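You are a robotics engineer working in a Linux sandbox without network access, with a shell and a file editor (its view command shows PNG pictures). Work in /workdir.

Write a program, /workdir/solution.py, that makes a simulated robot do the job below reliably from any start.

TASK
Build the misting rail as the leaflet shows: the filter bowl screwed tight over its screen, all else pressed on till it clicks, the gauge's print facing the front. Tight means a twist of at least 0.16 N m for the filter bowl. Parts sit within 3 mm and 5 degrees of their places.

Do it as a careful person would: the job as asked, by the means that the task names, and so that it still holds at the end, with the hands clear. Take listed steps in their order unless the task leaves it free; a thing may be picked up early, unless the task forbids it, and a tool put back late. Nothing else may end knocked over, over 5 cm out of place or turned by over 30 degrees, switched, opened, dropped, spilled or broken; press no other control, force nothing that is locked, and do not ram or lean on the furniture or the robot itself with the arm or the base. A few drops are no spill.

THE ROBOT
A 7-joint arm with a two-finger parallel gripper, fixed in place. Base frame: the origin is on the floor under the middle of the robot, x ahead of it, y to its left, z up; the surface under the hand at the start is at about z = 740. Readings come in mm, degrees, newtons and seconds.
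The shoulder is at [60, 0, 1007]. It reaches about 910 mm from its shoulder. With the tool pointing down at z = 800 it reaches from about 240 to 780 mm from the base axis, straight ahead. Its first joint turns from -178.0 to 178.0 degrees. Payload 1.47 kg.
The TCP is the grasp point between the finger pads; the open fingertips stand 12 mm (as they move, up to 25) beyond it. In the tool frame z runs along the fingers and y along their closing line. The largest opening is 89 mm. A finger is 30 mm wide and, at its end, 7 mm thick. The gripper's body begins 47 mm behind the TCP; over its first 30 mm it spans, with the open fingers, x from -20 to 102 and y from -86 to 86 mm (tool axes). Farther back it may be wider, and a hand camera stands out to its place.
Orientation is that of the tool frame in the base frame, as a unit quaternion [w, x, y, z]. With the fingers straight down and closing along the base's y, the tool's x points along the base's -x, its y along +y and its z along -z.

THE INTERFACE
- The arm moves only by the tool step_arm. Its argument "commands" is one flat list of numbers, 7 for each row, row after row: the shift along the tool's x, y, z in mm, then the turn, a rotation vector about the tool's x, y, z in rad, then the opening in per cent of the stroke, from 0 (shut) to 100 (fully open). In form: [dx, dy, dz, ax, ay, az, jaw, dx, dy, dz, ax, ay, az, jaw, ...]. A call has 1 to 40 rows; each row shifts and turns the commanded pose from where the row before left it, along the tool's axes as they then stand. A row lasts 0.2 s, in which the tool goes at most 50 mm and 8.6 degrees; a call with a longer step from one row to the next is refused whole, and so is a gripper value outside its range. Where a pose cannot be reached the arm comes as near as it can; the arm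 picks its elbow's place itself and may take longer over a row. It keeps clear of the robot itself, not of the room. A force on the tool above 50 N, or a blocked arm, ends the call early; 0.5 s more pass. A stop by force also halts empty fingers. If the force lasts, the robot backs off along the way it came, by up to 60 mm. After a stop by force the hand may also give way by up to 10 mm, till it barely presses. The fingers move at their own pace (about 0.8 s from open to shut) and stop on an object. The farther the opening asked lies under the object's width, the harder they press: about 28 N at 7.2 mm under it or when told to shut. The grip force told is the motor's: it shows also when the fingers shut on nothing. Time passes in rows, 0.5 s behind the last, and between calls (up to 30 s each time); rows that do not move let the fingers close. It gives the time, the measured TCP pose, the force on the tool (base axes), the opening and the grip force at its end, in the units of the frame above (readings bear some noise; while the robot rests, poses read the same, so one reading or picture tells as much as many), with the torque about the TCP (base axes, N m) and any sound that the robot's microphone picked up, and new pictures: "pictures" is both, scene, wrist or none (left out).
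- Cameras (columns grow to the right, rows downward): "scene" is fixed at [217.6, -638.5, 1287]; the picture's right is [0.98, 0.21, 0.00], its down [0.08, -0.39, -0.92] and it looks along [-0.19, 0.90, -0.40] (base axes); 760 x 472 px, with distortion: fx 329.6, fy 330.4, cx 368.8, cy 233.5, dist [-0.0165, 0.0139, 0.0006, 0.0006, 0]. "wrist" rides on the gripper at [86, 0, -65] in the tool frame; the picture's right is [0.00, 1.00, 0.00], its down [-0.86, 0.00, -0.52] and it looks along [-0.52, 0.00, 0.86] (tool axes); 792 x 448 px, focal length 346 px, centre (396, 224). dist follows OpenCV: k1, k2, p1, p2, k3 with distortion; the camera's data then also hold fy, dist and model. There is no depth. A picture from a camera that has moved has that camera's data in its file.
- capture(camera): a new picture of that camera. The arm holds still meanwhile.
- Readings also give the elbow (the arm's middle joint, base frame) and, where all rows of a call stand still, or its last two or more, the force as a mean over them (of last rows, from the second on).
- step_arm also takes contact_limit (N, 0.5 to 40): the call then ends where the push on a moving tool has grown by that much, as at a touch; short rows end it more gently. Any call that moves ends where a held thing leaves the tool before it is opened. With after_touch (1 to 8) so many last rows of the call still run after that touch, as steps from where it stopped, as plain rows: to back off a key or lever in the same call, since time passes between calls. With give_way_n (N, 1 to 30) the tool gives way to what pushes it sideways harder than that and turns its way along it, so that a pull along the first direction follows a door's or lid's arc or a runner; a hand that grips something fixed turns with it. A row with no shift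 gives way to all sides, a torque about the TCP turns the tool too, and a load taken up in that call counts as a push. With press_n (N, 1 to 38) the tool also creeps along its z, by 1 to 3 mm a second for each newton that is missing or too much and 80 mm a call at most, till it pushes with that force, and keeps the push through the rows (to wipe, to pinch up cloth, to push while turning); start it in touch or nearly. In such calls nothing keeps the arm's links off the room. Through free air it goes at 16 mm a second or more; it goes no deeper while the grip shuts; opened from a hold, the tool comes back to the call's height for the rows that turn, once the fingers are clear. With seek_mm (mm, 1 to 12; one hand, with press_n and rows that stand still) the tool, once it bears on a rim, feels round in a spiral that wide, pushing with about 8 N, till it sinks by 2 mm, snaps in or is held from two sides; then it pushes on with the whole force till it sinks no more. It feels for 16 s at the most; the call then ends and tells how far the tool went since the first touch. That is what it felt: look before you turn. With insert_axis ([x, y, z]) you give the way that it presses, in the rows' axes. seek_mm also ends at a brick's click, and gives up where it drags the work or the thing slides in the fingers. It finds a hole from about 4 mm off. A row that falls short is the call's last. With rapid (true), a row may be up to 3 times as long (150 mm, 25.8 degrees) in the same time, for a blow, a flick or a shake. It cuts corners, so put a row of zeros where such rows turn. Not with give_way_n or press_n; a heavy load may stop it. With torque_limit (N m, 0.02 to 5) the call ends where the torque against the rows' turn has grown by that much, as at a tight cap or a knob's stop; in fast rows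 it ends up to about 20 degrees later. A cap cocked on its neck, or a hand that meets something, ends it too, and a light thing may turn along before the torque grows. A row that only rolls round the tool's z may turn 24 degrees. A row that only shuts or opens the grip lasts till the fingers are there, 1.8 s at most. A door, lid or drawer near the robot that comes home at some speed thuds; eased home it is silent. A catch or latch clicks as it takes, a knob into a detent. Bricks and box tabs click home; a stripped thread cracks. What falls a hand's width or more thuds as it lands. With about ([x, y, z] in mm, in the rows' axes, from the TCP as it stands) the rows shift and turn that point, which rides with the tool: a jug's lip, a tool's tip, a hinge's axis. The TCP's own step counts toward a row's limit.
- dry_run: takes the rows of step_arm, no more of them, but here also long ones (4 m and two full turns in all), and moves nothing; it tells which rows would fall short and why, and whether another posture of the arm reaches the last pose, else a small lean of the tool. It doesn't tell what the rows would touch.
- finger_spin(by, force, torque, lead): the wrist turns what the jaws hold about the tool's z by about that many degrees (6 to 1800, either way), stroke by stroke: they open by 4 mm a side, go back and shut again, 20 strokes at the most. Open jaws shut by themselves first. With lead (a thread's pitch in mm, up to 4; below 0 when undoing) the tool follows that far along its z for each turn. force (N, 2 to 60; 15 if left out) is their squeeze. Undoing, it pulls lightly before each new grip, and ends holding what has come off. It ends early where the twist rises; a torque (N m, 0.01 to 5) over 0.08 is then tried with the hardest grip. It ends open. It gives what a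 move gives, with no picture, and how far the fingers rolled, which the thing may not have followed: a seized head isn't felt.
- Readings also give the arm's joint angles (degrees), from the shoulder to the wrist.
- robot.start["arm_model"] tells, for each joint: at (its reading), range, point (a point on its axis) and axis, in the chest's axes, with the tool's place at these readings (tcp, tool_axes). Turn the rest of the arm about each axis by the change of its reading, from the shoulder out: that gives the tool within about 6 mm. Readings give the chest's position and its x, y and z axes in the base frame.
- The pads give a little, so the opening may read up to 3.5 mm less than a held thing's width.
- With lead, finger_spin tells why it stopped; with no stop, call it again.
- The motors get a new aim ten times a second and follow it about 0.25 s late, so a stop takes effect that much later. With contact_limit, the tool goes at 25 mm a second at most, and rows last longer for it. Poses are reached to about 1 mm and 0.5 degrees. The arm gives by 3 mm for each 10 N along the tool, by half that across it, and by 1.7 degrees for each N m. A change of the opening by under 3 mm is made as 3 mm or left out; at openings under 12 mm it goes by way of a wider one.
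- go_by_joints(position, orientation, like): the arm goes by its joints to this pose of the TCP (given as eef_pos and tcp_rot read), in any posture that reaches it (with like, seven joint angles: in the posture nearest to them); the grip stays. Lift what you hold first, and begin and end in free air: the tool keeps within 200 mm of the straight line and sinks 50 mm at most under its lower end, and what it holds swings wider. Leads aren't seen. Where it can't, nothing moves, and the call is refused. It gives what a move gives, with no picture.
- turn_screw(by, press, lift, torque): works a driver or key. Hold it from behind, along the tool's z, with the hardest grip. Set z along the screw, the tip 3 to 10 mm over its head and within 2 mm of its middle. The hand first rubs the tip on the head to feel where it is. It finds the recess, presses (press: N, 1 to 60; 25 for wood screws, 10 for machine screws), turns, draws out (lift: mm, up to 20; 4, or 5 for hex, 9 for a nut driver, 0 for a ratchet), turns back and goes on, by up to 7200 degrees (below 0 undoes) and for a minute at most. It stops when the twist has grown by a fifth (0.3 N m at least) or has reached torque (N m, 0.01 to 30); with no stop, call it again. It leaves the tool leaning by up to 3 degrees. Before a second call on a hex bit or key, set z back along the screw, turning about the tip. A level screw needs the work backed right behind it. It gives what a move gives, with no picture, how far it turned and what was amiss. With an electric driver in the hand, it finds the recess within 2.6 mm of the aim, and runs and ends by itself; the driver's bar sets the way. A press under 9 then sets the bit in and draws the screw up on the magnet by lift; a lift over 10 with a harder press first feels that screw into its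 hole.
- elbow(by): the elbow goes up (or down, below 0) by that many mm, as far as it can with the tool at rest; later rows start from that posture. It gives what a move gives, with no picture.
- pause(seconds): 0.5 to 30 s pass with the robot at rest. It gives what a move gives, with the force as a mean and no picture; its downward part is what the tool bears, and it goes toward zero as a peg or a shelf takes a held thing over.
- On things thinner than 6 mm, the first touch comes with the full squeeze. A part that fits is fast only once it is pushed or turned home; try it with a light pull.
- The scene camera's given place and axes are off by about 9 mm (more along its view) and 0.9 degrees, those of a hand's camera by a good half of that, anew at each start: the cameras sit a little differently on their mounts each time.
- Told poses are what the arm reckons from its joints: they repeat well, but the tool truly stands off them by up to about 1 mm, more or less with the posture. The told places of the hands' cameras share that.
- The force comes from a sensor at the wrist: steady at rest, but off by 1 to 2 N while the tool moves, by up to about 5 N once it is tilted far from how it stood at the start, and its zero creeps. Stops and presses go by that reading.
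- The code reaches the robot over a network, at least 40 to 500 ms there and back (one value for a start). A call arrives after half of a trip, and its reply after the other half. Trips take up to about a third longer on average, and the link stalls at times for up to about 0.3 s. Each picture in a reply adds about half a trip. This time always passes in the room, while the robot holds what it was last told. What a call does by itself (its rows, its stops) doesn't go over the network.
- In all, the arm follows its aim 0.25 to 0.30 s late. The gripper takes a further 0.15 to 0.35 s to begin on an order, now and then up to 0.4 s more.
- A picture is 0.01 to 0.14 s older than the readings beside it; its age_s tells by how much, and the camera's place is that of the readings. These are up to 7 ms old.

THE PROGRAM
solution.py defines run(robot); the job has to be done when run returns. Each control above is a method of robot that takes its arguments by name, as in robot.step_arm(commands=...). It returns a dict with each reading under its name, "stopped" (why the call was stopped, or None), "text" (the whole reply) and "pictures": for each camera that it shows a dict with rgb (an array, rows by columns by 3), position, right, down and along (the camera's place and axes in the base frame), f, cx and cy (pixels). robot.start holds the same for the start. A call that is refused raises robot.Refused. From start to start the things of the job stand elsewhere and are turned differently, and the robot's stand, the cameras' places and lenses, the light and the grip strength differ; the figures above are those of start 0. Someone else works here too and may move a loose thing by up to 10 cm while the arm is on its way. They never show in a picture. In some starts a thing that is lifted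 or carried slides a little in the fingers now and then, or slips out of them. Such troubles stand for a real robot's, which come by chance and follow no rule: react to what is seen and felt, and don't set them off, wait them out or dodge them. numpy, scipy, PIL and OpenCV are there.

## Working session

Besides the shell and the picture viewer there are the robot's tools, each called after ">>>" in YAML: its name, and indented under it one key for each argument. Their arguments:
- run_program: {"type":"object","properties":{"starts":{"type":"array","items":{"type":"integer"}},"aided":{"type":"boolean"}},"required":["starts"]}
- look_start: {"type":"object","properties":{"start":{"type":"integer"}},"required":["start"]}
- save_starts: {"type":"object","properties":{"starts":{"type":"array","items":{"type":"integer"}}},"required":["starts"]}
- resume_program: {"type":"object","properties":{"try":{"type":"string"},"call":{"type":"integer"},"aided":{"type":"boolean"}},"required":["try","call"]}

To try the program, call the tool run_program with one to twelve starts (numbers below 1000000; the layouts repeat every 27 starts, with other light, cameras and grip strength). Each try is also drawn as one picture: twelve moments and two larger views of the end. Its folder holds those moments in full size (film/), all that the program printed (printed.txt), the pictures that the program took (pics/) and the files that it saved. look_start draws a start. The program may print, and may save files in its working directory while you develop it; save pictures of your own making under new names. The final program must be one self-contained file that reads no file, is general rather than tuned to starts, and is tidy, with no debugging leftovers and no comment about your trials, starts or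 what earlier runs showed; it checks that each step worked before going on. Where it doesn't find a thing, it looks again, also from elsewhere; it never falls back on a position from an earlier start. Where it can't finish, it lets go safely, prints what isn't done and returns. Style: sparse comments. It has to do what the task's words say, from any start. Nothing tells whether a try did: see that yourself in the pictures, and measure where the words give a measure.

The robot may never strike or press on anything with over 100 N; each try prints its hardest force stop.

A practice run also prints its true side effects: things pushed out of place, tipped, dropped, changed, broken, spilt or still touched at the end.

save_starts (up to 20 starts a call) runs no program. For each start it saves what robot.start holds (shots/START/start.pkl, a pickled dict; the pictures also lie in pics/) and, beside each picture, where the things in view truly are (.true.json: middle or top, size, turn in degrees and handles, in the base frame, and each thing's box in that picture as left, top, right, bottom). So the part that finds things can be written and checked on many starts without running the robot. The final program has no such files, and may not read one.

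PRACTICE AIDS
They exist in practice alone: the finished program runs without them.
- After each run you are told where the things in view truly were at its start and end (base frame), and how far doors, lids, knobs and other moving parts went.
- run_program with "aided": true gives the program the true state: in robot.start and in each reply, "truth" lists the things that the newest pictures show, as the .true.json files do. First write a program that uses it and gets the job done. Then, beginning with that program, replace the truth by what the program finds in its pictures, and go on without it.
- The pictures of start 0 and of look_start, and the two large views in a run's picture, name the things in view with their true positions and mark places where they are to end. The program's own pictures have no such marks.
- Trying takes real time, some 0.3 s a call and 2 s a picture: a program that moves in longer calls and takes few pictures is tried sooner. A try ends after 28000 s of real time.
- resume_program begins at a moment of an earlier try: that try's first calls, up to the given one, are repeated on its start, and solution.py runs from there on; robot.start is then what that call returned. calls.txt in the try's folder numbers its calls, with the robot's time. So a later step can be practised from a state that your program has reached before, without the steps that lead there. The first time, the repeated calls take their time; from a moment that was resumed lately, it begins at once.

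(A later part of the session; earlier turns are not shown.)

```bash
cd /workdir && cat src/3_finding.py
```

```text
# How steeply a part's axis rises when it has tipped over onto two of its rims.
TIPPED = {'valve wheel': 27.0, 'pressure gauge': 36.0, 'orange nozzle': -44.0, 'blue nozzle': -44.0}


class Ground:
    """Views merged into maps of a level plane."""

    CELL, REACH = 3.0, 960.0

    def __init__(self, views, height, screens=()):
        line = np.arange(-self.REACH, self.REACH, self.CELL)
        self.points = np.stack([*np.meshgrid(line, line, indexing='ij'), np.full((len(line),) * 2, height)], -1)
        flat = self.points.reshape(-1, 3)
        inside = np.flatnonzero((norm(flat[:, :2]) < self.REACH) & (norm(flat[:, :2]) > 240))
        self.lookups, count = [], np.zeros(len(flat))
        for view in views:
            pixels = view.project(flat[inside])
            near = ((pixels > 0) & (pixels < view.size)).all(1) & (norm(flat[inside] - view.pose()[0]) < 800)
            cells, pixels = inside[near], pixels[near]
            shown = view.shows(flat[cells]) & (view.pick(silhouette(view, screens), pixels) == 0)
            self.lookups.append((view, np.int32(cells[shown]), np.int16(np.rint(pixels[shown]))))
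            count[cells[shown]] += 1
        self.count = count.reshape(self.points.shape[:2])

    def merged(self, name):
        total = np.zeros(self.count.size, np.float32)
        for view, cells, pixels in self.lookups:
            total[cells] += view.sample(name, pixels)
        return total.reshape(self.count.shape) / np.maximum(self.count, 1)

    def blobs(self, level, size, least, most):
        """The middles of the strongest blobs of about that size."""
        spread = size / self.CELL / 3
        response = cv2.GaussianBlur(level, (0, 0), spread) - cv2.GaussianBlur(level, (0, 0), 2.5 * spread)
        peaks = (response == ndimage.maximum_filter(response, 5)) & (response > least)
        return self.points[peaks][np.argsort(-response[peaks])[:most]]


def silhouette(view, blocks):
    mask = np.zeros(view.size[::-1], np.uint8)
    pos, rot = view.pose()
    for block in blocks:
        corners = block.corners()
        points = np.vstack([np.linspace(a, b, 6) for a, b in itertools.combinations(corners, 2)])
        points = points[(points - pos) @ rot[:, 2] > 30]
        if len(points) > 2:
            cv2.fillConvexPoly(mask, cv2.convexHull(np.int32(view.project(points))), 1)
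    return mask


def agreement(views, leaflet):
    """How well the views agree on what is printed on the leaflet's face (0 to 1)."""
    across, up = np.meshgrid(np.arange(-200.0, 200.0, 4.0), np.arange(10.0, 290.0, 4.0))
    points = leaflet.origin + np.stack([across, 0 * up, up], -1) @ leaflet.rot.T
    prints = []
    for view in views:
        grey = view.sample('smooth', view.project(points)).mean(2)
        detail = np.tanh((cv2.GaussianBlur(grey, (0, 0), 1.5) - cv2.GaussianBlur(grey, (0, 0), 5)) / 4)
        prints.append((detail * view.shows(points)).ravel())
    prints, pairs = np.array(prints), np.triu_indices(len(views), 1)
    product, power = prints @ prints.T, (prints * prints) @ (prints != 0).T
    return product[pairs].sum() / (np.sqrt(power * power.T)[pairs].sum() + 1e-6)


def find_leaflets(views):
    """The standing leaflets, from printed features that two views share."""
    sift, features, points = cv2.SIFT_create(contrastThreshold=0.02), [], [np.zeros((0, 3))]
    for view in views:
        keys, codes = sift.detectAndCompute(np.uint8(np.clip(view.map('smooth').mean(2), 0, 255)), None)
        if len(keys) > 2:
            features.append((view.pose()[0], unit(view.rays(np.array([k.pt for k in keys]))), codes))
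    for (a, rays_a, codes_a), (b, rays_b, codes_b) in itertools.combinations(features, 2):
        if not 60 < norm(a - b) < 330:
            continue
        pairs = np.array([(m.queryIdx, m.trainIdx) for m, n in cv2.BFMatcher().knnMatch(codes_a, codes_b, k=2)
                          if m.distance < 0.75 * n.distance], int).reshape(-1, 2)
        ray_a, ray_b = rays_a[pairs[:, 0]], rays_b[pairs[:, 1]]
        across = np.cross(ray_a, ray_b)
        square = (across * across).sum(1) + 1e-9
        on_a = a + ray_a * ((np.cross(b - a, ray_b) * across).sum(1) / square)[:, None]
        on_b = b + ray_b * ((np.cross(b - a, ray_a) * across).sum(1) / square)[:, None]
        points.append((on_a + on_b)[(norm(on_a - on_b) < 8) & (square > 0.02)] / 2)
    points = np.vstack(points)
    points = points[(points[:, 2] > BENCH + 10) & (points[:, 2] < BENCH + 280) & (norm(points[:, :2]) < 1250)]
    points = np.unique(np.round(points / 8), axis=0) * 8

    leaflets, xs, ys = [], np.arange(-1300, 1300, 20), np.arange(200, 1300, 4)
    while len(points) > 25 and len(leaflets) < 3:
        best = (0,)
        for yaw in range(0, 360, 2):
            rot = turn(yaw * UP) @ turn([-27.0, 0.0, 0.0])
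            local = (points - BENCH * UP) @ rot
            votes = np.histogram2d(local[:, 0], local[:, 1], (xs, ys))[0]
            votes = cv2.boxFilter(votes, -1, (5, 21), normalize=False, borderType=cv2.BORDER_CONSTANT)
            i, j = np.unravel_index(votes.argmax(), votes.shape)
            if votes[i, j] > best[0]:
                on = (abs(local[:, 0] - xs[i] - 10) < 215) & (abs(local[:, 1] - ys[j] - 2) < 12)
                best = votes[i, j], rot, local, on
        if best[0] < 25:
            break
        _, rot, local, on = best
        slope = np.polyfit(local[on, 0], local[on, 1], 1)[0]
        rot = turn(np.degrees(slope) / rot[2, 2] * UP) @ rot
        local = (points - BENCH * UP) @ rot
        left, right = np.percentile(local[on, 0], (0.5, 99.5))
        half = 210 + max(420 - (right - left), 0) / 2
        face = np.median(local[on, 1])
        origin = BENCH * UP + rot @ [(left + right) / 2, face, -face * rot[2, 1] / rot[2, 2]]
        leaflet = Block(origin, rot, (-half, -3, 0), (half, 12, 300))
        stand = Block(origin, turn(bearing(rot[:, 0]) * UP), (-half, 50, 0), (half, 195, 100))
        large = np.ptp(points[on, 2]) > 70 and right - left > 150
        if large and agreement(views, leaflet) > (0.55 if leaflets else 0.3):
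            leaflets.append((leaflet, stand))
        points = points[leaflet.distance(points) > 40]
    return [block for pair in leaflets for block in pair]


def find_rail(views, leaflets):
    """The manifold, roughly: a dark head with a row of brass specks."""
    ground = Ground(views, RAIL_TOP + 7, leaflets)
    heads = ground.blobs(ground.merged('odd') * ground.merged('dark'), 26, 0.02, 80)
    yaws, along = np.arange(0.0, 360.0, 1.5), np.array(STATIONS[1:]) - STATIONS[0]
    spots = heads[:, None, None] + heading(yaws)[:, None] * np.r_[along, along - 21][:, None]
    # Till the camera's mounting is known, each picture may be off by some pixels.
    shifts = [(np.zeros(2), 1.0)] + [(4 * way[:2], 0.85) for way in heading(np.arange(0.0, 360.0, 60.0))]
    total, count = np.zeros((len(heads), len(yaws), 6)), 0.5
    for view in views:
        shown, pixels = view.shows(spots), view.project(spots)
        specks = np.array([weight * shown * view.sample('speck', pixels + shift) for shift, weight in shifts])
        rows = specks[..., :6] - specks[..., 6:]
        total += np.take_along_axis(rows, rows.sum(-1, keepdims=True).argmax(0)[None], 0)[0]
        count += shown[..., :6]
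    merit = np.sqrt((total / count).clip(0)).mean(-1) ** 2
    if merit.max(initial=0) < 0.2:
        return None
    head, yaw = np.unravel_index(merit.argmax(), merit.shape)
    return Rail(*(heads[head] - STATIONS[0] * heading(yaws[yaw]))[:2], yaws[yaw])


def sightings(view, parts, reach):
    """Where a row of parts shows: index, pixel and merit. Neighbours look alike, so a long shift has to suit all."""
    def near(offset):
        found = [(i, *match(view, part.nudged(offset), min(reach, 10))) for i, part in enumerate(parts)]
        return [(i, view.project(parts[i].middle + offset) + shift, merit)
                for i, merit, shift in found if merit and merit > 0.3]

    offsets = [slid(view, part, match(view, part, reach)[1]).foot - part.foot for part in parts if reach > 10]
    return max(map(near, [0.0] + offsets), key=lambda found: sum(merit for _, _, merit in found))


def align_rail(views, rail, marks, reach, calibrate=False):
    """Refines the manifold's pose from the parts that stand on it, and the camera's mounting if asked."""
    camera, marks = views[0].camera, [mark.within(rail.origin, rail.rot) for mark in marks]
    spread = np.array([8, 8, 3] + ([6, 6, 6, 0.8, 0.8, 0.8] if calibrate else []))
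    pose, mount, before, x = rail.pose, camera.mount, camera.mount, np.zeros(len(spread))

    def model(x):
        origin, rot = np.array([*(pose[:2] + x[:2]), RAIL_TOP]), turn((pose[2] + x[2]) * UP)
        return [mark.carried(origin, rot) for mark in marks], mount + (x[3:] if calibrate else 0)

    def errors(x):
        parts, eye = model(x)
        return np.concatenate([merit * (view.project(parts[i].middle, eye) - pixel)
                               for view, i, pixel, merit in sights] + [0.3 * x / spread])

    for search in (reach, 4):
        sights = [(view, *found) for view in views for found in sightings(view, model(0 * x)[0], search)]
        askew = norm(mount[:3]) > 32 or norm(mount[3:]) > 3
        if askew or len(sights) < len(spread) or len({sight[1] for sight in sights}) < 3:
            camera.mount = before
            return None
        x = least_squares(errors, 0 * x, loss='soft_l1', f_scale=3.0).x
        x = least_squares(errors, x, loss='cauchy', f_scale=0.7).x
        pose, mount = pose + x[:3], model(x)[1]
        camera.mount = mount
    x = fit(views, model, spread, (3, 2, 1.5))
    camera.mount = model(x)[1]
    return Rail(*(pose + x[:3]))


def nearest_views(views, part, screens):
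    points = np.linspace(part.foot, part.foot + part.axis * part.shape.length, 4) + 4 * UP
    ranked = sorted(views, key=lambda view: norm(view.pose()[0] - part.middle))
    return list(itertools.islice((v for v in ranked if v.shows(points, 20).all()
                                  and unhidden(v, points, screens).mean() > 0.7), 4))


def rate(views, part, screens=(), slack=1.5):
    merits = [match(view, part, slack, screens)[0] for view in views]
    merits = [merit for merit in merits if merit is not None]
    return np.mean(merits) if merits else 0.0


def rests(kind, spot, unusual):
    """The ways in which a part may rest on a spot; the kit comes in the usual ones."""
    upright, level = [UP], list(heading(np.arange(0.0, 360.0, 10 if 'riser' in kind else 20)))
    if unusual:
        overturned = [-UP] if SHAPES[kind].radius > 15 else []
        tipped = [turn(TIPPED[kind] * np.cross(axis, UP)) @ axis for axis in level if kind in TIPPED]
        axes = upright + level + overturned + tipped
    else:
        axes = level if 'nozzle' in kind else upright + level if 'bowl' in kind else [] if 'riser' in kind else upright
    return [resting(kind, spot, axis, spot[2]) for axis in axes]


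def propped(views, part, seen_in):
    """The part lifted and tilted, as where it lies on something, while it looks the same in one of the views."""
    ray = unit(seen_in.pose()[0] - part.middle)
    across = unit(np.cross(part.axis, ray))
    guesses = [part.nudged(lift * ray / ray[2], tilt * across)
               for lift in (0, 6, 12, 20, 28, 36) for tilt in (-40, -24, -12, 0, 12, 24, 40)]
    start = max(guesses, key=lambda guess: rate(views, guess, slack=3))

    def model(x):
        return [start.nudged(x[:3], x[3:])], None
    return model(fit(views, model, (5, 5, 5, 10, 10, 10), (5, 4, 3, 2)))[0][0]


def right_way_round(views, part):
    """A lying bowl as it is or end for end about its collar, which only its faint clear wall tells apart."""
    def wall(bowl):
        support = []
        for view in views:
            points, tangents, _ = outline(view, bowl)
            side = (points[:, 2] > bowl.shape.clear_from + 2) & (np.abs(tangents[:, 2]) > 0.9)
            if side.sum() > 3:
                support.append(traced(view, bowl, points[side], tangents[side], 2)[0].mean())
        return np.mean(support) if support else 0.0

    if 'bowl' not in part.kind or abs(part.axis[2]) > 0.1:
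        return part
    other = part.nudged((part.shape.clear_from - part.shape.length) * part.axis, 180 * UP)
    return settle(views, other, (3, 2)) if wall(other) > wall(part) + 0.1 else part


def best_rest(views, poses, reach, screens, anyhow=False):
    """The pose that fits the views best once it is shifted and refined, and its merit."""
    tries = []
    for view, pose in itertools.product(views[:2], poses):
        merit, shift = match(view, pose, reach)
        if merit and merit > 0.22:
            tries.append((merit, slid(view, pose, shift), view))
    tries = sorted(tries, key=lambda t: -t[0])[:12]
    likeliest = sorted((part for _, part, _ in tries), key=lambda part: -rate(views, part, slack=2.5))[:3]
    likeliest += [part.nudged(0.0, 180 * UP) for part in likeliest[:1] if abs(part.axis[2]) < 0.1]
    found = [right_way_round(views, settle(views, part, (4, 3, 2))) for part in likeliest]
    rated = [(rate(views, part, screens), part) for part in found]
    if anyhow and len(views) > 1:
        for part in (propped(views, part, view) for merit, part, view in tries[:4] if merit > 0.36):
            if part.lowest > BENCH - 5:
                doubt = 0.05 if gap_to(part, screens) < 3 else 0.2
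                rated.append((rate(views, part, screens) - doubt, part.nudged(max(BENCH - part.lowest, 0) * UP)))
    return max(rated, key=lambda f: f[0], default=(0.0, None))


def find_strip(views, blocks):
    ground = Ground(views, PEG_FOOT, blocks)
    wood = cv2.morphologyEx(np.uint8(ground.merged('wood') > 0.3), cv2.MORPH_CLOSE, np.ones((7, 7)))
    labels, count = ndimage.label(cv2.morphologyEx(wood, cv2.MORPH_OPEN, np.ones((3, 3))))
    strips = []
    for label in range(1, count + 1):
        centre, (long, wide), yaw = cv2.minAreaRect(np.float32(ground.points[labels == label, :2]))
        if abs(max(long, wide) - 182) < 22 and abs(min(long, wide) - 52) < 16:
            strips.append(Strip(centre, yaw + 90 * (wide > long)))
    return min(strips, key=lambda strip: norm(strip.board.origin), default=None)


def lone_spots(views, blocks, unusual):
    """Where something small and without colour may lie."""
    ground, spots = Ground(views, BENCH + 12, blocks), []
    tinted, wood = (0 * ground.count, ground.merged('wood')) if unusual else (ground.merged('tinted'), 0)
    plain = np.maximum(ground.merged('plain'), wood)
    for spot in ground.blobs(ground.merged('odd') * (1 - wood) * (ground.count >= min(2, len(views))), 22, 0.06, 60):
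        away = norm(ground.points - spot)
        around = (away > 30) & (away < 55) & (ground.count > 0)
        if around.any() and plain[around].mean() > 0.5 and tinted[away < 10].mean() < 0.5:
            spots.append(spot)
    return spots


def find_parts(views, kinds, centre, radius, blocks, known, pegs, unusual=False, spots=None):
    """Candidates (merit, part) of these kinds that stand apart from what is known, on likely spots or given ones."""
    screens, whole = blocks + known, Ground(views, BENCH + 12)
    risers = [resting(kind, peg, UP, PEG_FOOT) for peg in pegs for kind in kinds if 'riser' in kind]
    found = [best_rest(nearest_views(views, riser, screens), [riser], 12, screens) for riser in risers]

    @functools.cache
    def likely(colour):
        blobs = whole.blobs(whole.merged(colour), 22, 0.06, 30) if colour else lone_spots(views, blocks, unusual)
        return [blob - 12 * UP for blob in blobs]

    for kind in kinds:
        colour = next((c for c in ('red', 'orange', 'blue') if c in SHAPES[kind].colours), None)
        for spot in spots or likely(colour):
            above = spot + (21 if unusual else 12) * UP
            if norm(spot - centre) > radius or any(solid.distance(above) < 4 for solid in screens):
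                continue
            poses = rests(kind, spot, unusual)
            nearest = nearest_views(views, poses[0], screens) if poses else []
            # One view alone may mislead; it will do only in a search, where a closer look follows.
            if len(nearest) >= (1 if unusual else 2):
                found.append(best_rest(nearest, poses, 6 + 0.35 * SHAPES[kind].length, screens, unusual))
    return [(merit, part) for merit, part in found
            if part and all(solid.distance(part.middle) > 2 for solid in screens)]


class Clutter:
    """Whatever else stands about: the space, up from the bench, that no view shows to be empty."""

    CELL, REACH, LEVELS = 8.0, 1000.0, 15

    def __init__(self, views, known):
        line = np.arange(-self.REACH, self.REACH, self.CELL)
        cells = np.stack([*np.meshgrid(line, line, indexing='ij'), np.full((len(line),) * 2, BENCH)], -1)
        standing = (norm(cells[..., :2]) > 400) & (norm(cells[..., :2]) < self.REACH - 50)
        filled = np.zeros((*standing.shape, self.LEVELS + 3), bool)
        for level in range(1, self.LEVELS):
            points = cells[standing] + level * self.CELL * UP
            odd, count = np.zeros(len(points)), np.zeros(len(points))
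            for view in views:
                shown = np.flatnonzero(view.shows(points) & (norm(points - view.pose()[0]) < 800))
                odd[shown] += view.sample('thing', view.project(points[shown]))
                count[shown] += 1
            solid = (odd >= 3) & (odd > 0.85 * count)
            solid[solid] = np.min([thing.distance(points[solid]) for thing in known], 0) > 16
            filled[standing, level:level + 3] |= solid[:, None]
            standing[standing.copy()] = solid
            standing = ndimage.binary_dilation(standing, np.ones((3, 3)))
        self.field = ndimage.distance_transform_edt(~filled) * self.CELL - self.CELL / 2

    def distance(self, points):
        at = (points - [-self.REACH, -self.REACH, BENCH]) / self.CELL
        inside = np.clip(at, 0, np.array(self.field.shape) - 1)
        field = ndimage.map_coordinates(self.field, inside.reshape(-1, 3).T, order=1)
        return np.hypot(field.reshape(points.shape[:-1]).clip(0), norm(at - inside) * self.CELL)


def read_dial(views, gauge, roughly_known=False):
    """The gauge turned so that its x runs along the print: roughly by the needle, finely by the scale's ticks."""
    angles = np.arange(0.0, 360.0, 0.5)
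    needle, ticks = np.zeros(len(angles)), np.zeros(len(angles))
    for view in views:
        def ring(radii):
            points = gauge.foot + (radii[:, None, None] * heading(angles) + 30 * UP) @ gauge.rot.T
            return view.interpolate('tone', view.project(points)).mean(0)
        needle += ring(np.arange(4.0, 11.5, 0.5))[:, 1]
        ticks -= ring(np.arange(13.8, 16.3, 0.4))[:, 0]
    needle = ndimage.gaussian_filter1d(needle - np.median(needle), 4, mode='wrap')
    ticks = ndimage.gaussian_filter1d(ticks, 2, mode='wrap') - ndimage.gaussian_filter1d(ticks, 16, mode='wrap')
    if needle.max() < 0.08 and not roughly_known:
        raise Trouble("the gauge's print cannot be made out")
    rough = angles[needle.argmax()] - 225 if needle.max() >= 0.08 else 0.0
    scale = sum(np.roll(ticks, round(-2 * tick)) for tick in np.arange(-45, 226, 22.5))
    near = np.abs(wrap(angles - rough)) < 11
    return Part(gauge.kind, gauge.foot, gauge.rot @ turn(angles[near][scale[near].argmax()] * UP))


def sight(view, part, reach, screens):
    """The part near its expected place in a close view, and how well it fits there."""
    def turned(spins, *others):
        return best_rest([view], [*(part.nudged(0.0, spin * UP) for spin in spins), *others], reach, screens)

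    if abs(part.axis[2]) > 0.9:
        overturned = [part.nudged(0.0, 180 * part.rot[:, 0])] if 'bowl' in part.kind else []
        return turned([0], *overturned)
    likely = turned((0, -12, 12, -25, 25, 180, 168, 192))
    other = turned(range(0, 360, 15), resting(part.kind, part.middle, UP))
    return other if other[0] > max(likely[0] + 0.07, 0.36) else likely


def sight_held(views, held):
    """The part in the fingers, given and told in the tool frame.

    A picture tells little along the line of sight, so the part is only moved across it
    unless it has plainly slid or tipped.
    """
    views, closing = [view.from_tool() for view in views], np.array([0.0, 1.0, 0.0])
    ray = unit(held.middle - views[0].pose()[0])
    ways = np.array([closing, np.cross(closing, ray), ray])

    def refined(start, spread):
        def moved(x):
            return start.nudged(x[:3] @ ways, x[3] * closing)
        return moved(fit(views, lambda x: ([moved(x)], None), spread, (2.5, 2, 1.5)))

    def edges(guess):
        return np.hstack([traced(view, guess, *outline(view, guess)[:2], 1) for view in views])

    def worth(guess):
        # A pose that hides its faint edges matches well, so the length of edge that it accounts for counts more.
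        change = np.abs([*ways @ (guess.middle - held.middle), norm(turn_between(held.rot, guess.rot))])
        merit = 0.3 * rate(views, guess) + 0.7 * np.dot(*edges(guess)) / whole
        return merit - change @ [0.02, 0.005, 0.008, 0.09 / held.shape.length]

    def shifted(start, reach):
        return max((slid(view, start, match(view, start, reach)[1], ways[:2]) for view in views), key=worth)

    whole = edges(held)[1].sum() + 1
    steady = refined(shifted(held, 2), (1, 1, 1e-3, 1e-3))
    slips = [shifted(held.nudged(depth * ray, tip * closing), 10)
             for depth in (-4, 0, 4, 8) for tip in (-36, -24, -12, 0, 12, 24, 36)]
    slipped = max((refined(guess, (1, 1, 1, 2)) for guess in sorted(slips, key=worth)[-3:]), key=worth)
    best = slipped if worth(slipped) > worth(steady) + 0.05 else steady
    return best if rate(views, best) > 0.33 else held
```

```bash
cd /workdir && cat src/4_arm.py; cat dev/build.sh dev/debug.py dev/x9.py
```

```text
CAMERA_AT = np.array([86.0, 0.0, -65.0])
STROKE = 88.8
# How far the first joint may turn towards the mast behind the arm.
MAST = 104.0


def tool_frame(yaw, lean=0.0):
    """Fingers down with the camera on the side of yaw; lean swings the fingers to that side."""
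    return np.column_stack([heading(yaw), heading(yaw - 90), -UP]) @ turn([0.0, lean, 0.0])


def hand_spheres(opening, width=None):
    """Spheres (x, y, z, radius) around the hand, while it goes from an opening to a width."""
    tip, half = fingertip(opening if width is None else width), opening / 2
    spheres = [(-44, 0, -108, 29), (92, 0, -81, 31), (55, 0, -110, 20), (0, 0, -72, 31), (0, 0, -195, 54)]
    for side in (-1, 1):
        spheres += [(x, side * (half + y), tip, 0) for x in (-15, 15) for y in (0, 7)]
        spheres += [(x, side * (half + 3.5), tip - 3.5, 3.5) for x in (-11.5, -4, 4, 11.5)]
        spheres += [(x * (15.5 - r), side * (half + r), tip - back, r)
                    for back, r in ((11, 4.5), (21, 6), (33, 7.5)) for x in (-1, 0, 1)]
        spheres += [(x, side * (half + 13), tip - 49, 13) for x in (-5, 5)]
        spheres += [(0, side * (44 + 0.27 * opening), tip - 70, 22), (0, side * 28, -72, 31),
                    (0, side * 22, -108, 38), (0, side * 12, -150, 47)]
    return np.array(spheres, float)


class Kinematics:
    """The arm's model, for many postures at once."""

    def __init__(self, start):
        model, chest = start['arm_model'], np.array(start['chest position'])
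        self.zero, self.limits = np.array(model['at']), np.array(model['range'])
        self.points, self.axes = np.array(model['point']) + chest, unit(np.array(model['axis']))
        self.tcp, self.tool = np.array(model['tcp']) + chest, np.array(model['tool_axes']).T
        self.shoulder = self.points[1]

    def forward(self, joints):
        """The tool's place and frame, and each joint's place and axis."""
        rot, shift = np.tile(np.eye(3), (len(joints), 1, 1)), np.zeros((len(joints), 3))
        points, axes = [], []
        for angle, point, axis in zip(np.radians(joints - self.zero).T, self.points, self.axes):
            points.append(rot @ point + shift)
            axes.append(rot @ axis)
            cross = np.cross(np.eye(3), axis)
            angle = angle[:, None, None]
            rot = rot @ (np.eye(3) + np.sin(angle) * cross + (1 - np.cos(angle)) * (cross @ cross))
            shift = points[-1] - rot @ point
        return rot @ self.tcp + shift, rot @ self.tool, np.stack(points, 1), np.stack(axes, 1)

    def natural(self, pos, rot):
        """Elbow-up postures from which to look for these poses."""
        joints = np.tile([0.0, 15, 0, 95, 0, 70, 0], (len(pos), 1))
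        around = bearing(pos - 200 * rot[:, :, 2] - self.shoulder)
        joints[:, 0], joints[:, 2] = np.minimum(around, MAST), np.maximum(around - MAST, 0)
        left = self.forward(joints)[1].transpose(0, 2, 1) @ rot
        joints[:, 6] = np.degrees(np.arctan2(left[:, 1, 0] - left[:, 0, 1], left[:, 0, 0] + left[:, 1, 1]))
        return joints

    def solve(self, pos, rot, near=None):
        """Postures for the poses, and what each costs in comfort (inf if out of reach)."""
        joints = self.natural(pos, rot) if near is None else np.array(np.broadcast_to(near, (len(pos), 7)))
        solved, busy = np.zeros(len(pos), bool), np.arange(len(pos))
        for _ in range(30):
            if not len(busy):
                break
            at, facing, points, axes = self.forward(joints[busy])
            error = np.hstack([(pos[busy] - at) / 300,
                               Rotation.from_matrix(rot[busy] @ facing.transpose(0, 2, 1)).as_rotvec()])
            slope = np.concatenate([np.cross(axes, at[:, None] - points) / 300, axes], 2)
            slope[joints[busy, 0] >= MAST, 0] = 0
            step = (slope @ np.linalg.solve(slope.transpose(0, 2, 1) @ slope + 5e-4 * np.eye(6),
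                                            error[..., None]))[..., 0]
            step *= np.minimum(1, 0.35 / np.maximum(np.abs(step).max(1), 1e-9))[:, None]
            joints[busy] = np.clip(joints[busy] + np.degrees(step), *self.limits.T)
            joints[:, 0] = np.minimum(joints[:, 0], MAST)
            done = norm(error) < 5e-4
            solved[busy[done]] = True
            busy = busy[~done]
        wrist = self.forward(joints)[2][:, 5] - self.shoulder
        room = np.minimum(joints - self.limits[:, 0], self.limits[:, 1] - joints).min(1)
        solved &= (room > 6) & (norm(wrist) < 645) & (norm(wrist[:, :2]) > 140)
        solved &= (norm((pos - self.shoulder)[:, :2]) > 220) & (joints[:, 5] < 117)
        cost = (np.maximum(30 - room, 0) / 12 + np.maximum(norm(wrist) - 615, 0) / 20
                + (joints[:, 4] / 75) ** 2 + (joints[:, 2] / 60) ** 2 + np.maximum(joints[:, 5] - 100, 0) / 10)
        return joints, np.where(solved, cost, np.inf)

    def spheres(self, joints, hand):
        """Centres and radii of spheres around the forearm, the wrist and the hand."""
        pos, rot, points, axes = self.forward(joints)
        wrist, across = points[:, 5], axes[:, 5]
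        back = axes[:, 4] * np.sign(((points[:, 3] - wrist) * axes[:, 4]).sum(1))[:, None]
        links = [(wrist + side * across, 48) for side in (-70, -25, 25, 70)]
        links += [(wrist + up * back + side * across, 52) for up in (70, 140) for side in (-45, 45)]
        links += [(wrist + 230 * back, 65), (points[:, 3], 80), (pos - 247 * rot[:, :, 2], 54)]
        centres = np.concatenate([placed(hand, pos, rot), np.stack([at for at, _ in links], 1)], 1)
        return centres, np.r_[hand[:, 3], [radius for _, radius in links]]

    def gaps(self, joints, hand, solids):
        """The least gap from the arm and the given hand spheres to the solids and the bench."""
        centres, radii = self.spheres(joints, hand)
        return np.minimum(clearance(centres, radii, solids), (centres[..., 2] - radii).min(1) - BENCH)

    def reach_down(self, height):
        """How far from the shoulder the tool can point straight down at this height."""
        radii = np.arange(500.0, 800.0, 2.0)
        pos = [*self.shoulder[:2], height] + radii[:, None] * heading(0.0)
        return radii[np.isfinite(self.solve(pos, np.tile(tool_frame(0.0), (len(pos), 1, 1)))[1])].max()

    def radius(self, points):
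        return norm((points - self.shoulder)[..., :2])


class Arm:
    """Moves the robot and keeps its latest readings; held is the gripped part in the tool frame."""

    def __init__(self, robot):
        self.robot, self.kin, self.camera = robot, Kinematics(robot.start), Camera()
        self.held, self.held_width, self.clicks = None, 0.0, 0
        self.note(robot.start)
        self.jaw = min(100.0, 100 * self.opening / STROKE)

    def note(self, reply):
        self.pos, self.rot = np.array(reply['eef_pos'], float), quaternion_frame(reply['tcp_rot'])
        self.joints, self.opening = np.array(reply['joint angles'], float), reply['gripper_width']
        self.force = np.array(reply.get('mean force', reply['ft_force']), float)
        self.clicks += any(word in str(reply.get('heard')) for word in ('snap', 'click'))
        if self.held and self.opening < self.held_width - 6:
            kind, self.held = self.held.kind, None
            raise Trouble(f'the {kind} left the fingers', self.pos)
        return reply

    def call(self, control, **arguments):
        try:
            return self.note(getattr(self.robot, control)(**arguments))
        except self.robot.Refused as refusal:
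            raise Trouble(f'{control} was refused: {refusal}') from None

    def check(self, reply):
        if reply['stopped']:
            self.rest()
            raise Trouble(reply['stopped'])

    def send(self, rows, **options):
        return self.call('step_arm', commands=[float(value) for row in rows for value in (*row, self.jaw)], **options)

    def rest(self, rows=2, **options):
        return self.send(np.zeros((rows, 6)), **options)

    def look(self):
        return View(self.rest(pictures='wrist'), self.camera)

    def open_to(self, opening):
        self.held, self.jaw = None, float(np.clip(100 * opening / STROKE, 0, 100))
        if abs(opening - self.opening) > 1.5:
            self.rest(1)
            self.rest()

    def shut(self):
        self.open_to(0.0)

    def rows_to(self, pos, rot, stride):
        shift, spin = pos - self.pos, turn_between(self.rot, rot)
        count = int(min(36, max(norm(shift) / stride, norm(spin) / 6) + 1))
        return [(*(shift @ self.rot @ turn(spin * i / count) / count), *np.radians(spin / count))
                for i in range(count)]

    def glide(self, pos, rot=None, stride=15.0):
        """Goes straight to the pose through free air."""
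        rows = self.rows_to(pos, self.rot if rot is None else rot, stride)
        self.check(self.send(rows + [np.zeros(6)] * 3))

    def home_in(self, pos, rot):
        """Glides to the pose and takes out what error is left."""
        for _ in range(3):
            self.glide(pos, rot)
            if norm(pos - self.pos) < 0.3:
                break

    def feel(self, pos, limit=4.0, stride=4.0):
        """Goes towards pos and stops at a touch; tells whether there was one."""
        reply = self.send(self.rows_to(pos, self.rot, stride), contact_limit=limit)
        self.rest()
        return bool(reply['stopped'])

    def nudge(self, shift):
        self.send([(*(shift @ self.rot), 0, 0, 0), np.zeros(6), np.zeros(6)])

    def hemmed_in(self, way, zero):
        """Whether something stops the tool within a few mm when it goes that way."""
        for steps in range(1, 4):
            self.nudge(1.2 * way)
            stopped = (zero - self.force) @ way > 2
            if stopped:
                break
        self.nudge(-1.2 * steps * way)
        return stopped

    def bear(self, force, zero, until=lambda: False):
        """Goes up or down, giving way sideways, till the tool bears down with that force."""
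        for _ in range(25):
            push = self.force - zero
            if until() or (abs(push[2] - force) < 1.2 and norm(push[:2]) < 2.5):
                break
            self.nudge(np.clip([0.35, 0.35, 0.8] * (push - force * UP), (-2.5, -2.5, -3), (2.5, 2.5, 10)))

    def spheres(self):
        hand = hand_spheres(self.opening)
        return np.vstack([hand, part_spheres(self.held)]) if self.held else hand

    def raised(self, joints):
        """Postures above this one, some of them drawn in as well."""
        pos, rot = self.kin.forward(joints[None])[:2]
        inward = -heading(bearing(pos[0] - self.kin.shoulder))
        moves = np.array([up * UP + back * inward for up, back in
                          ((40, 0), (90, 0), (160, 0), (50, 50), (110, 70), (190, 110), (290, 180), (290, 40))])
        found, cost = self.kin.solve(pos + moves, np.repeat(rot, len(moves), 0), joints)
        return list(found[np.isfinite(cost)])

    def route(self, goal, solids):
        """Postures to pass so that turning the joints evenly keeps clear of everything."""
        spheres, stops = self.spheres(), [self.joints, goal]
        ends = self.kin.forward(np.array(stops))[0]
        end_gaps = self.kin.gaps(np.array(stops), spheres, solids)
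        firsts, lasts = self.raised(self.joints), self.raised(goal)
        stops += firsts + lasts

        @functools.cache
        def is_clear(first, last, widening):
            """The gap asked for widens with the distance from the route's ends."""
            a, b = stops[first], stops[last]
            path = np.linspace(a, b, int(np.abs((b - a) * [2, 2, 1, 2, 1, 1, 0.6]).max() / 2) + 3)
            away = norm(self.kin.forward(path)[0][:, None] - ends)
            needed = (np.minimum(0.6 * end_gaps, end_gaps - 1) + widening * away).min(1)
            return (self.kin.gaps(path, spheres, solids) >= np.minimum(needed, 10 + 40 * widening)).all()

        outs = [()] + [(i,) for i in range(2, 2 + len(firsts))]
        ins = [()] + [(i,) for i in range(2 + len(firsts), len(stops))]
        ways = [(0, *a, *b, 1) for a in outs for b in ins]
        ways.sort(key=lambda way: sum(10 + norm(stops[i] - stops[j]) for i, j in zip(way, way[1:])))
        for widening, way in itertools.product((0.3, 0.1), ways):
            if all(is_clear(*leg, widening) for leg in zip(way, way[1:])):
                return [stops[i] for i in way[1:]]
        raise Trouble('no clear way for the arm')

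    def stages(self, start, goal, halvings=3):
        """The postures on the way to the goal, in halves where the tool would stray far from a line."""
        joints = np.linspace(start, goal, 15)
        path = self.kin.forward(joints)[0]
        stray = norm(path - np.linspace(path[0], path[-1], 15)).max()
        if halvings and (stray > 120 or path[:, 2].min() < min(path[0, 2], path[-1, 2]) - 25):
            return self.stages(start, joints[7], halvings - 1) + self.stages(joints[7], goal, halvings - 1)
        return [joints]

    def swing(self, goal):
        for joints in self.stages(self.joints, goal):
            path, rots = self.kin.forward(joints)[:2]
            orientation = np.roll(Rotation.from_matrix(rots[-1]).as_quat(), 1)
            try:
                self.check(self.note(self.robot.go_by_joints(
                    position=path[-1].tolist(), orientation=orientation.tolist(), like=joints[-1].tolist())))
            except self.robot.Refused:
                for pos, rot in zip(path[2::2], rots[2::2]):
                    self.glide(pos, rot, stride=30)
            if norm(self.pos - path[-1]) > 20:
                raise Trouble('the arm fell short')

    def travel(self, goal, solids):
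        for stop in self.route(goal, solids):
            self.swing(stop)

    def viewpoints(self, target, distance, solids):
        """Postures from which the camera sees the target, their comfort costs and their tool frames."""
        rots = np.array([tool_frame(yaw, lean) for yaw in range(0, 360, 15) for lean in (-20, 0, 20, 40, 60)])
        sight = rots @ turn([0.0, -24.0, 0.0])[:, 2]
        pos = target - distance * sight - rots @ CAMERA_AT
        joints, cost = self.kin.solve(pos, rots)
        cost[self.kin.gaps(joints, self.spheres(), solids) < 20] = np.inf
        line = target - sight[:, None] * np.arange(50, distance, 10.0)[:, None]
        cost += 3 * (clearance(line, np.full(line.shape[1], 14.0), solids) < 0)
        good = np.isfinite(cost)
        return joints[good], cost[good], rots[good], sight[good]
#!/bin/sh
# build.sh [extra files...]
cd /workdir && cat src/*.py "$@" > solution.py && python -c "import ast;ast.parse(open('/workdir/solution.py').read())" && wc -l solution.py


import pickle as _pk, time as _tm, traceback as _tb
np.set_printoptions(precision=1, suppress=True, linewidth=200)
_LOG, _J = [], []
_F = open('log.txt', 'w')
def _say(*a): print(f"[{_J[0].arm.clock:.0f}]", *a, flush=True, file=_F)
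import builtins as _bi
def print(*a, **k):
    _bi.print(*a, **k)
    if 'file' not in k: _bi.print('>>>', *a, file=_F, flush=True)
def _fmt(x):
    if isinstance(x, Part): return f"{x.kind}@{x.foot.round(1)}" + ('' if x.axis[2] > .9999 else f"/{x.axis.round(2).tolist()}")
    if isinstance(x, Hold): return f"hold({'skew ' if x.skew else ''}{x.lean:.0f},w{x.width:.0f},c{x.cost:.1f})"
    if isinstance(x, (tuple, list)): return '(' + ' '.join(_fmt(y) for y in x) + ')'
    if isinstance(x, np.ndarray): return str(x.round(1)) if x.ndim == 1 and len(x) < 4 else '.'
    if isinstance(x, (float, np.floating)): return f"{x:.2f}"
    return str(x) if isinstance(x, (int, str, bool, np.bool_)) or x is None else '.'
_note = Arm.note
def _n(self, reply):
    self.clock = reply['clock']
    if _J and (reply.get('heard') or (reply.get('stopped') and 'changed by as much' not in reply['stopped'])): _say('   !', reply.get('heard'), reply.get('stopped'))
    if _J and self.held and reply['gripper_width'] < self.held_width - 6:
        _say('  LOST', self.held.kind, 'from', self.pos, 'at', np.array(reply['eef_pos']), [f.name for f in _tb.extract_stack()[-8:-1]], reply['text'][-300:].replace('\n', ' | '))
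    return _note(self, reply)
Arm.note = _n
_rest = Arm.rest
def _r(self, rows=2, **o):
    reply = _rest(self, rows, **o)
    if o.get('pictures'):
        e = {k: v for k, v in reply.items() if k != 'text'}; e['pictures'] = {'wrist': dict(reply['pictures']['wrist'])}
        e['pictures']['wrist']['rgb'] = cv2.imencode('.png', reply['pictures']['wrist']['rgb'])[1]
        h = self.held; b = _J[0].bench
        e['dev'] = dict(held=h and (h.kind, h.foot, h.rot), mount=self.camera.mount.copy(), bench=self.camera.bench, done=b.done, rail=b.rail and b.rail.pose,
                        loose=[(p.kind, p.foot, p.rot) for p in b.loose], who=[f.name for f in _tb.extract_stack()[-7:-1]])
        _LOG.append(e); self.npic = len(_LOG) - 1
        if h and reply.get('truth'):
            w = h.carried(self.pos, self.rot); T = reply['truth']; T = T['things'] if isinstance(T, dict) else T
            T = [t for t in T if t['name'] == h.kind]
            if T:
                t = min(T, key=lambda t: norm(np.array(t['centre']) - w.middle)); d = np.array(t['centre']) - w.middle
                _say(f"  TRUTH #{self.npic} {h.kind} d(tool) {d @ self.rot} dz {d[2]:.1f} tilt {t['tilt']} (thought {np.degrees(np.arccos(np.clip(w.axis[2], -1, 1))):.0f}) lean {Hold(h, 0).lean:.0f}")
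    return reply
Arm.rest = _r
def _trace(cls, name, args=True, after=None):
    f = getattr(cls, name) if cls else globals()[name]
    def g(*a, **k):
        t = _tm.process_time(); r = f(*a, **k); t = _tm.process_time() - t
        _say(name, _fmt(a[1:] if cls else a) if args else '', '->', _fmt(r), after(*a) if after else '', f"{t:.0f}s" if t > 2 else ''); return r
    setattr(cls, name, g) if cls else globals().__setitem__(name, g)
_trace(Job, 'survey', after=lambda j: f"rail {j.bench.rail.pose} mount {j.arm.camera.mount} lf {len(j.bench.leaflets)//2} spots {len(j.bench.spots)} missing {j.bench.missing()}")
_trace(Bench, 'plan'); _trace(Bench, 'plan_drag'); _trace(Job, 'touch'); _trace(Bench, 'plan_slide'); _trace(Job, 'locate_rail', after=lambda j: j.bench.rail.pose)
_trace(Bench, 'adopt', False, after=lambda b, *a: b.missing()); _trace(Job, 'examine', after=lambda *a: f'#{_J[0].arm.npic}')
_trace(None, 'sight', False, after=lambda *a: f"#{_J[0].arm.npic}")
_sh = sight_held
def sight_held(views, held):
    r = _sh(views, held); view = views[0]
    _say(f"  held #{_J[0].arm.npic} n{len(views)} m{rate([view], r.carried(view.tool_pos, view.tool_rot)):.2f} dmid(tool) {r.middle - held.middle} tip {Hold(r, 0).lean - Hold(held, 0).lean:.1f}"); return r
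_rd = read_dial
def read_dial(views, g, **k):
    r = _rd(views, g, **k); _say(f"  dial {bearing(r.rot[:, 0]):.1f} (was {bearing(g.rot[:, 0]):.1f})"); return r
_trace(Job, 'sight_support', False); _trace(Job, 'press_on_top', False); _trace(Job, 'screw_tight', False, after=lambda j, *a: j.arm.pos[2] - LIFT)
_trace(Job, 'set_down', False, after=lambda j, *a: _fmt(j.bench.loose[-1]))
_shut = Arm.shut
def _s(self): _shut(self); _say('  shut', self.opening)
Arm.shut = _s
_feel = Arm.feel
def _f(self, pos, *a, **k):
    r = _feel(self, pos, *a, **k)
    if r or norm(self.pos - pos) > 1.5 or self.held: _say('  feel', r, 'left', self.pos - pos, 'F', self.force)
    return r
Arm.feel = _f
_bear = Arm.bear
def _b(self, force, zero, *a):
    p, t = self.pos, self.clock; _bear(self, force, zero, *a)
    _say(f'  bear {force}: moved', self.pos - p, 'F', self.force - zero, f'{self.clock - t:.0f}s')
Arm.bear = _b
_trace(Job, 'caught', False, after=lambda j, *a: f"z {j.arm.held.carried(j.arm.pos, j.arm.rot).foot[2]:.1f}"); _trace(Job, 'put_back')
_seat = Job.seat_held
def _sd(self, seat, *a):
    r = _seat(self, seat, *a); self.aimed = seat; return r
Job.seat_held = _sd
_lg = Job.let_go
def _l(self, zero):
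    a = self.arm; _bear(a, .5, zero)
    if getattr(self, 'aimed', None) and a.held:
        d = a.held.carried(a.pos, a.rot).foot - self.aimed.foot; lv = np.cross(a.rot[:, 1], UP)
        _say(f"  LANDED {a.held.kind} lean {Hold(a.held, 0).lean:.0f} err x {d @ lv:.1f} y {d @ a.rot[:, 1]:.1f} z {d[2]:.1f}"); self.aimed = None
    _lg(self, zero)
Job.let_go = _l
_call = Arm.call
def _c(self, control, **a):
    z = self.pos[2]; r = _call(self, control, **a)
    if control == 'finger_spin': _say('  spin', a, f'z {z:.1f} -> {self.pos[2]:.1f}', {k: v for k, v in r.items() if k not in ('text', 'joint angles', 'chest axes', 'chest position', 'elbow', 'eef_pos', 'tcp_rot', 'truth', 'pictures', 'clock')})
    return r
Arm.call = _c
_ph = Job.press_home
def _p(self, zero, force, depth):
    _say(f'  press from depth allowance {depth:.1f}'); return _ph(self, zero, force, depth)
Job.press_home = _p
_gl = Arm.glide
def _g(self, pos, rot=None, stride=15.0):
    return _gl(self, pos, rot, stride)
Arm.glide = _g
_init = Job.__init__
class _R:
    def __init__(s, robot): s._r = robot; s.n = 0
    def __getattr__(s, name):
        f = getattr(s._r, name)
        if name in ('start', 'Refused'): return f
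        def g(**k):
            s.n += 1
            if s.n > 2500: raise KeyboardInterrupt
            try: return f(**k)
            except s._r.Refused as e:
                _say('  refusal', name, str(e)[:300], _J[0].arm.joints, np.array(k.get('like', 0))); raise
        return g
def _i(self, robot): _init(self, _R(robot)); _J[:] = [self]; _LOG.clear()
Job.__init__ = _i
_oop = Job.out_of_place
def _o(self):
    V = []; la = self.look_at
    def _la(*a): V.extend(la(*a)); return V
    self.look_at = _la; r = _oop(self); del self.look_at; b = self.bench
    _say('LAST', len(V), [[None if m is None else round(float(m), 2) for m in (match(v, p, 4, b.neighbours(p))[0] for v in V)] for p in map(b.top, range(7))]); return r
Job.out_of_place = _o
_run = run
def run(robot):
    try: _run(robot)
    except BaseException: print(_tb.format_exc())
    finally:
        _pk.dump(_LOG, open('L.pkl', 'wb')); _say('END done', _J[0].bench.done, 'cpu', round(_tm.process_time()))

_rng9 = np.random.default_rng(); _D9 = set(); _car9 = Job.carry
def _c9(self, hold, goal, rolls=ROLLS):
    a, b = self.arm, self.bench
    if b.done in _D9 or self.setbacks or b.missing() != [a.held.kind] or (b.done == 0 and self.rail_in_doubt): return _car9(self, hold, goal, rolls)
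    _D9.add(b.done)
    if _rng9.random() > 0.42: return _car9(self, hold, goal, rolls)
    def travel(goal, solids):
        stops = [a.joints] + a.route(goal, solids); t = _rng9.uniform(0, len(stops) - 1); i = int(t)
        for s in stops[1:i + 1]: a.swing(s)
        a.swing(stops[i] + (t - i) * (stops[i + 1] - stops[i]))
        nxt = a.kin.forward((a.joints + 0.1 * (stops[i + 1] - stops[i]))[None])[0][0]
        d = unit((nxt - a.pos) * [1, 1, 0] + 1e-6) * 5 + 3 * UP
        a.jaw = 100 * (a.opening + 5) / STROKE; kind, a.held = a.held.kind, None
        a.robot.step_arm(commands=[0, 0, 0, 0, 0, 0, a.jaw] + [*(d @ a.rot), 0, 0, 0, a.jaw] * 3); a.rest(6)
        raise Trouble(f'TEST dropped the {kind} at {a.pos.round()}', a.pos)
    a.travel = travel
    try: return _car9(self, hold, goal, rolls)
    finally: del a.travel
Job.carry = _c9
_i9 = Job.__init__
def _i10(self, robot): _D9.clear(); _i9(self, robot)
Job.__init__ = _i10
_ns9 = Job.next_step
def _n9(self):
    if self.setbacks >= 5 and self.bench.missing(): self.setbacks = 99; raise Trouble('TEST gives up')
    _ns9(self)
Job.next_step = _n9
```

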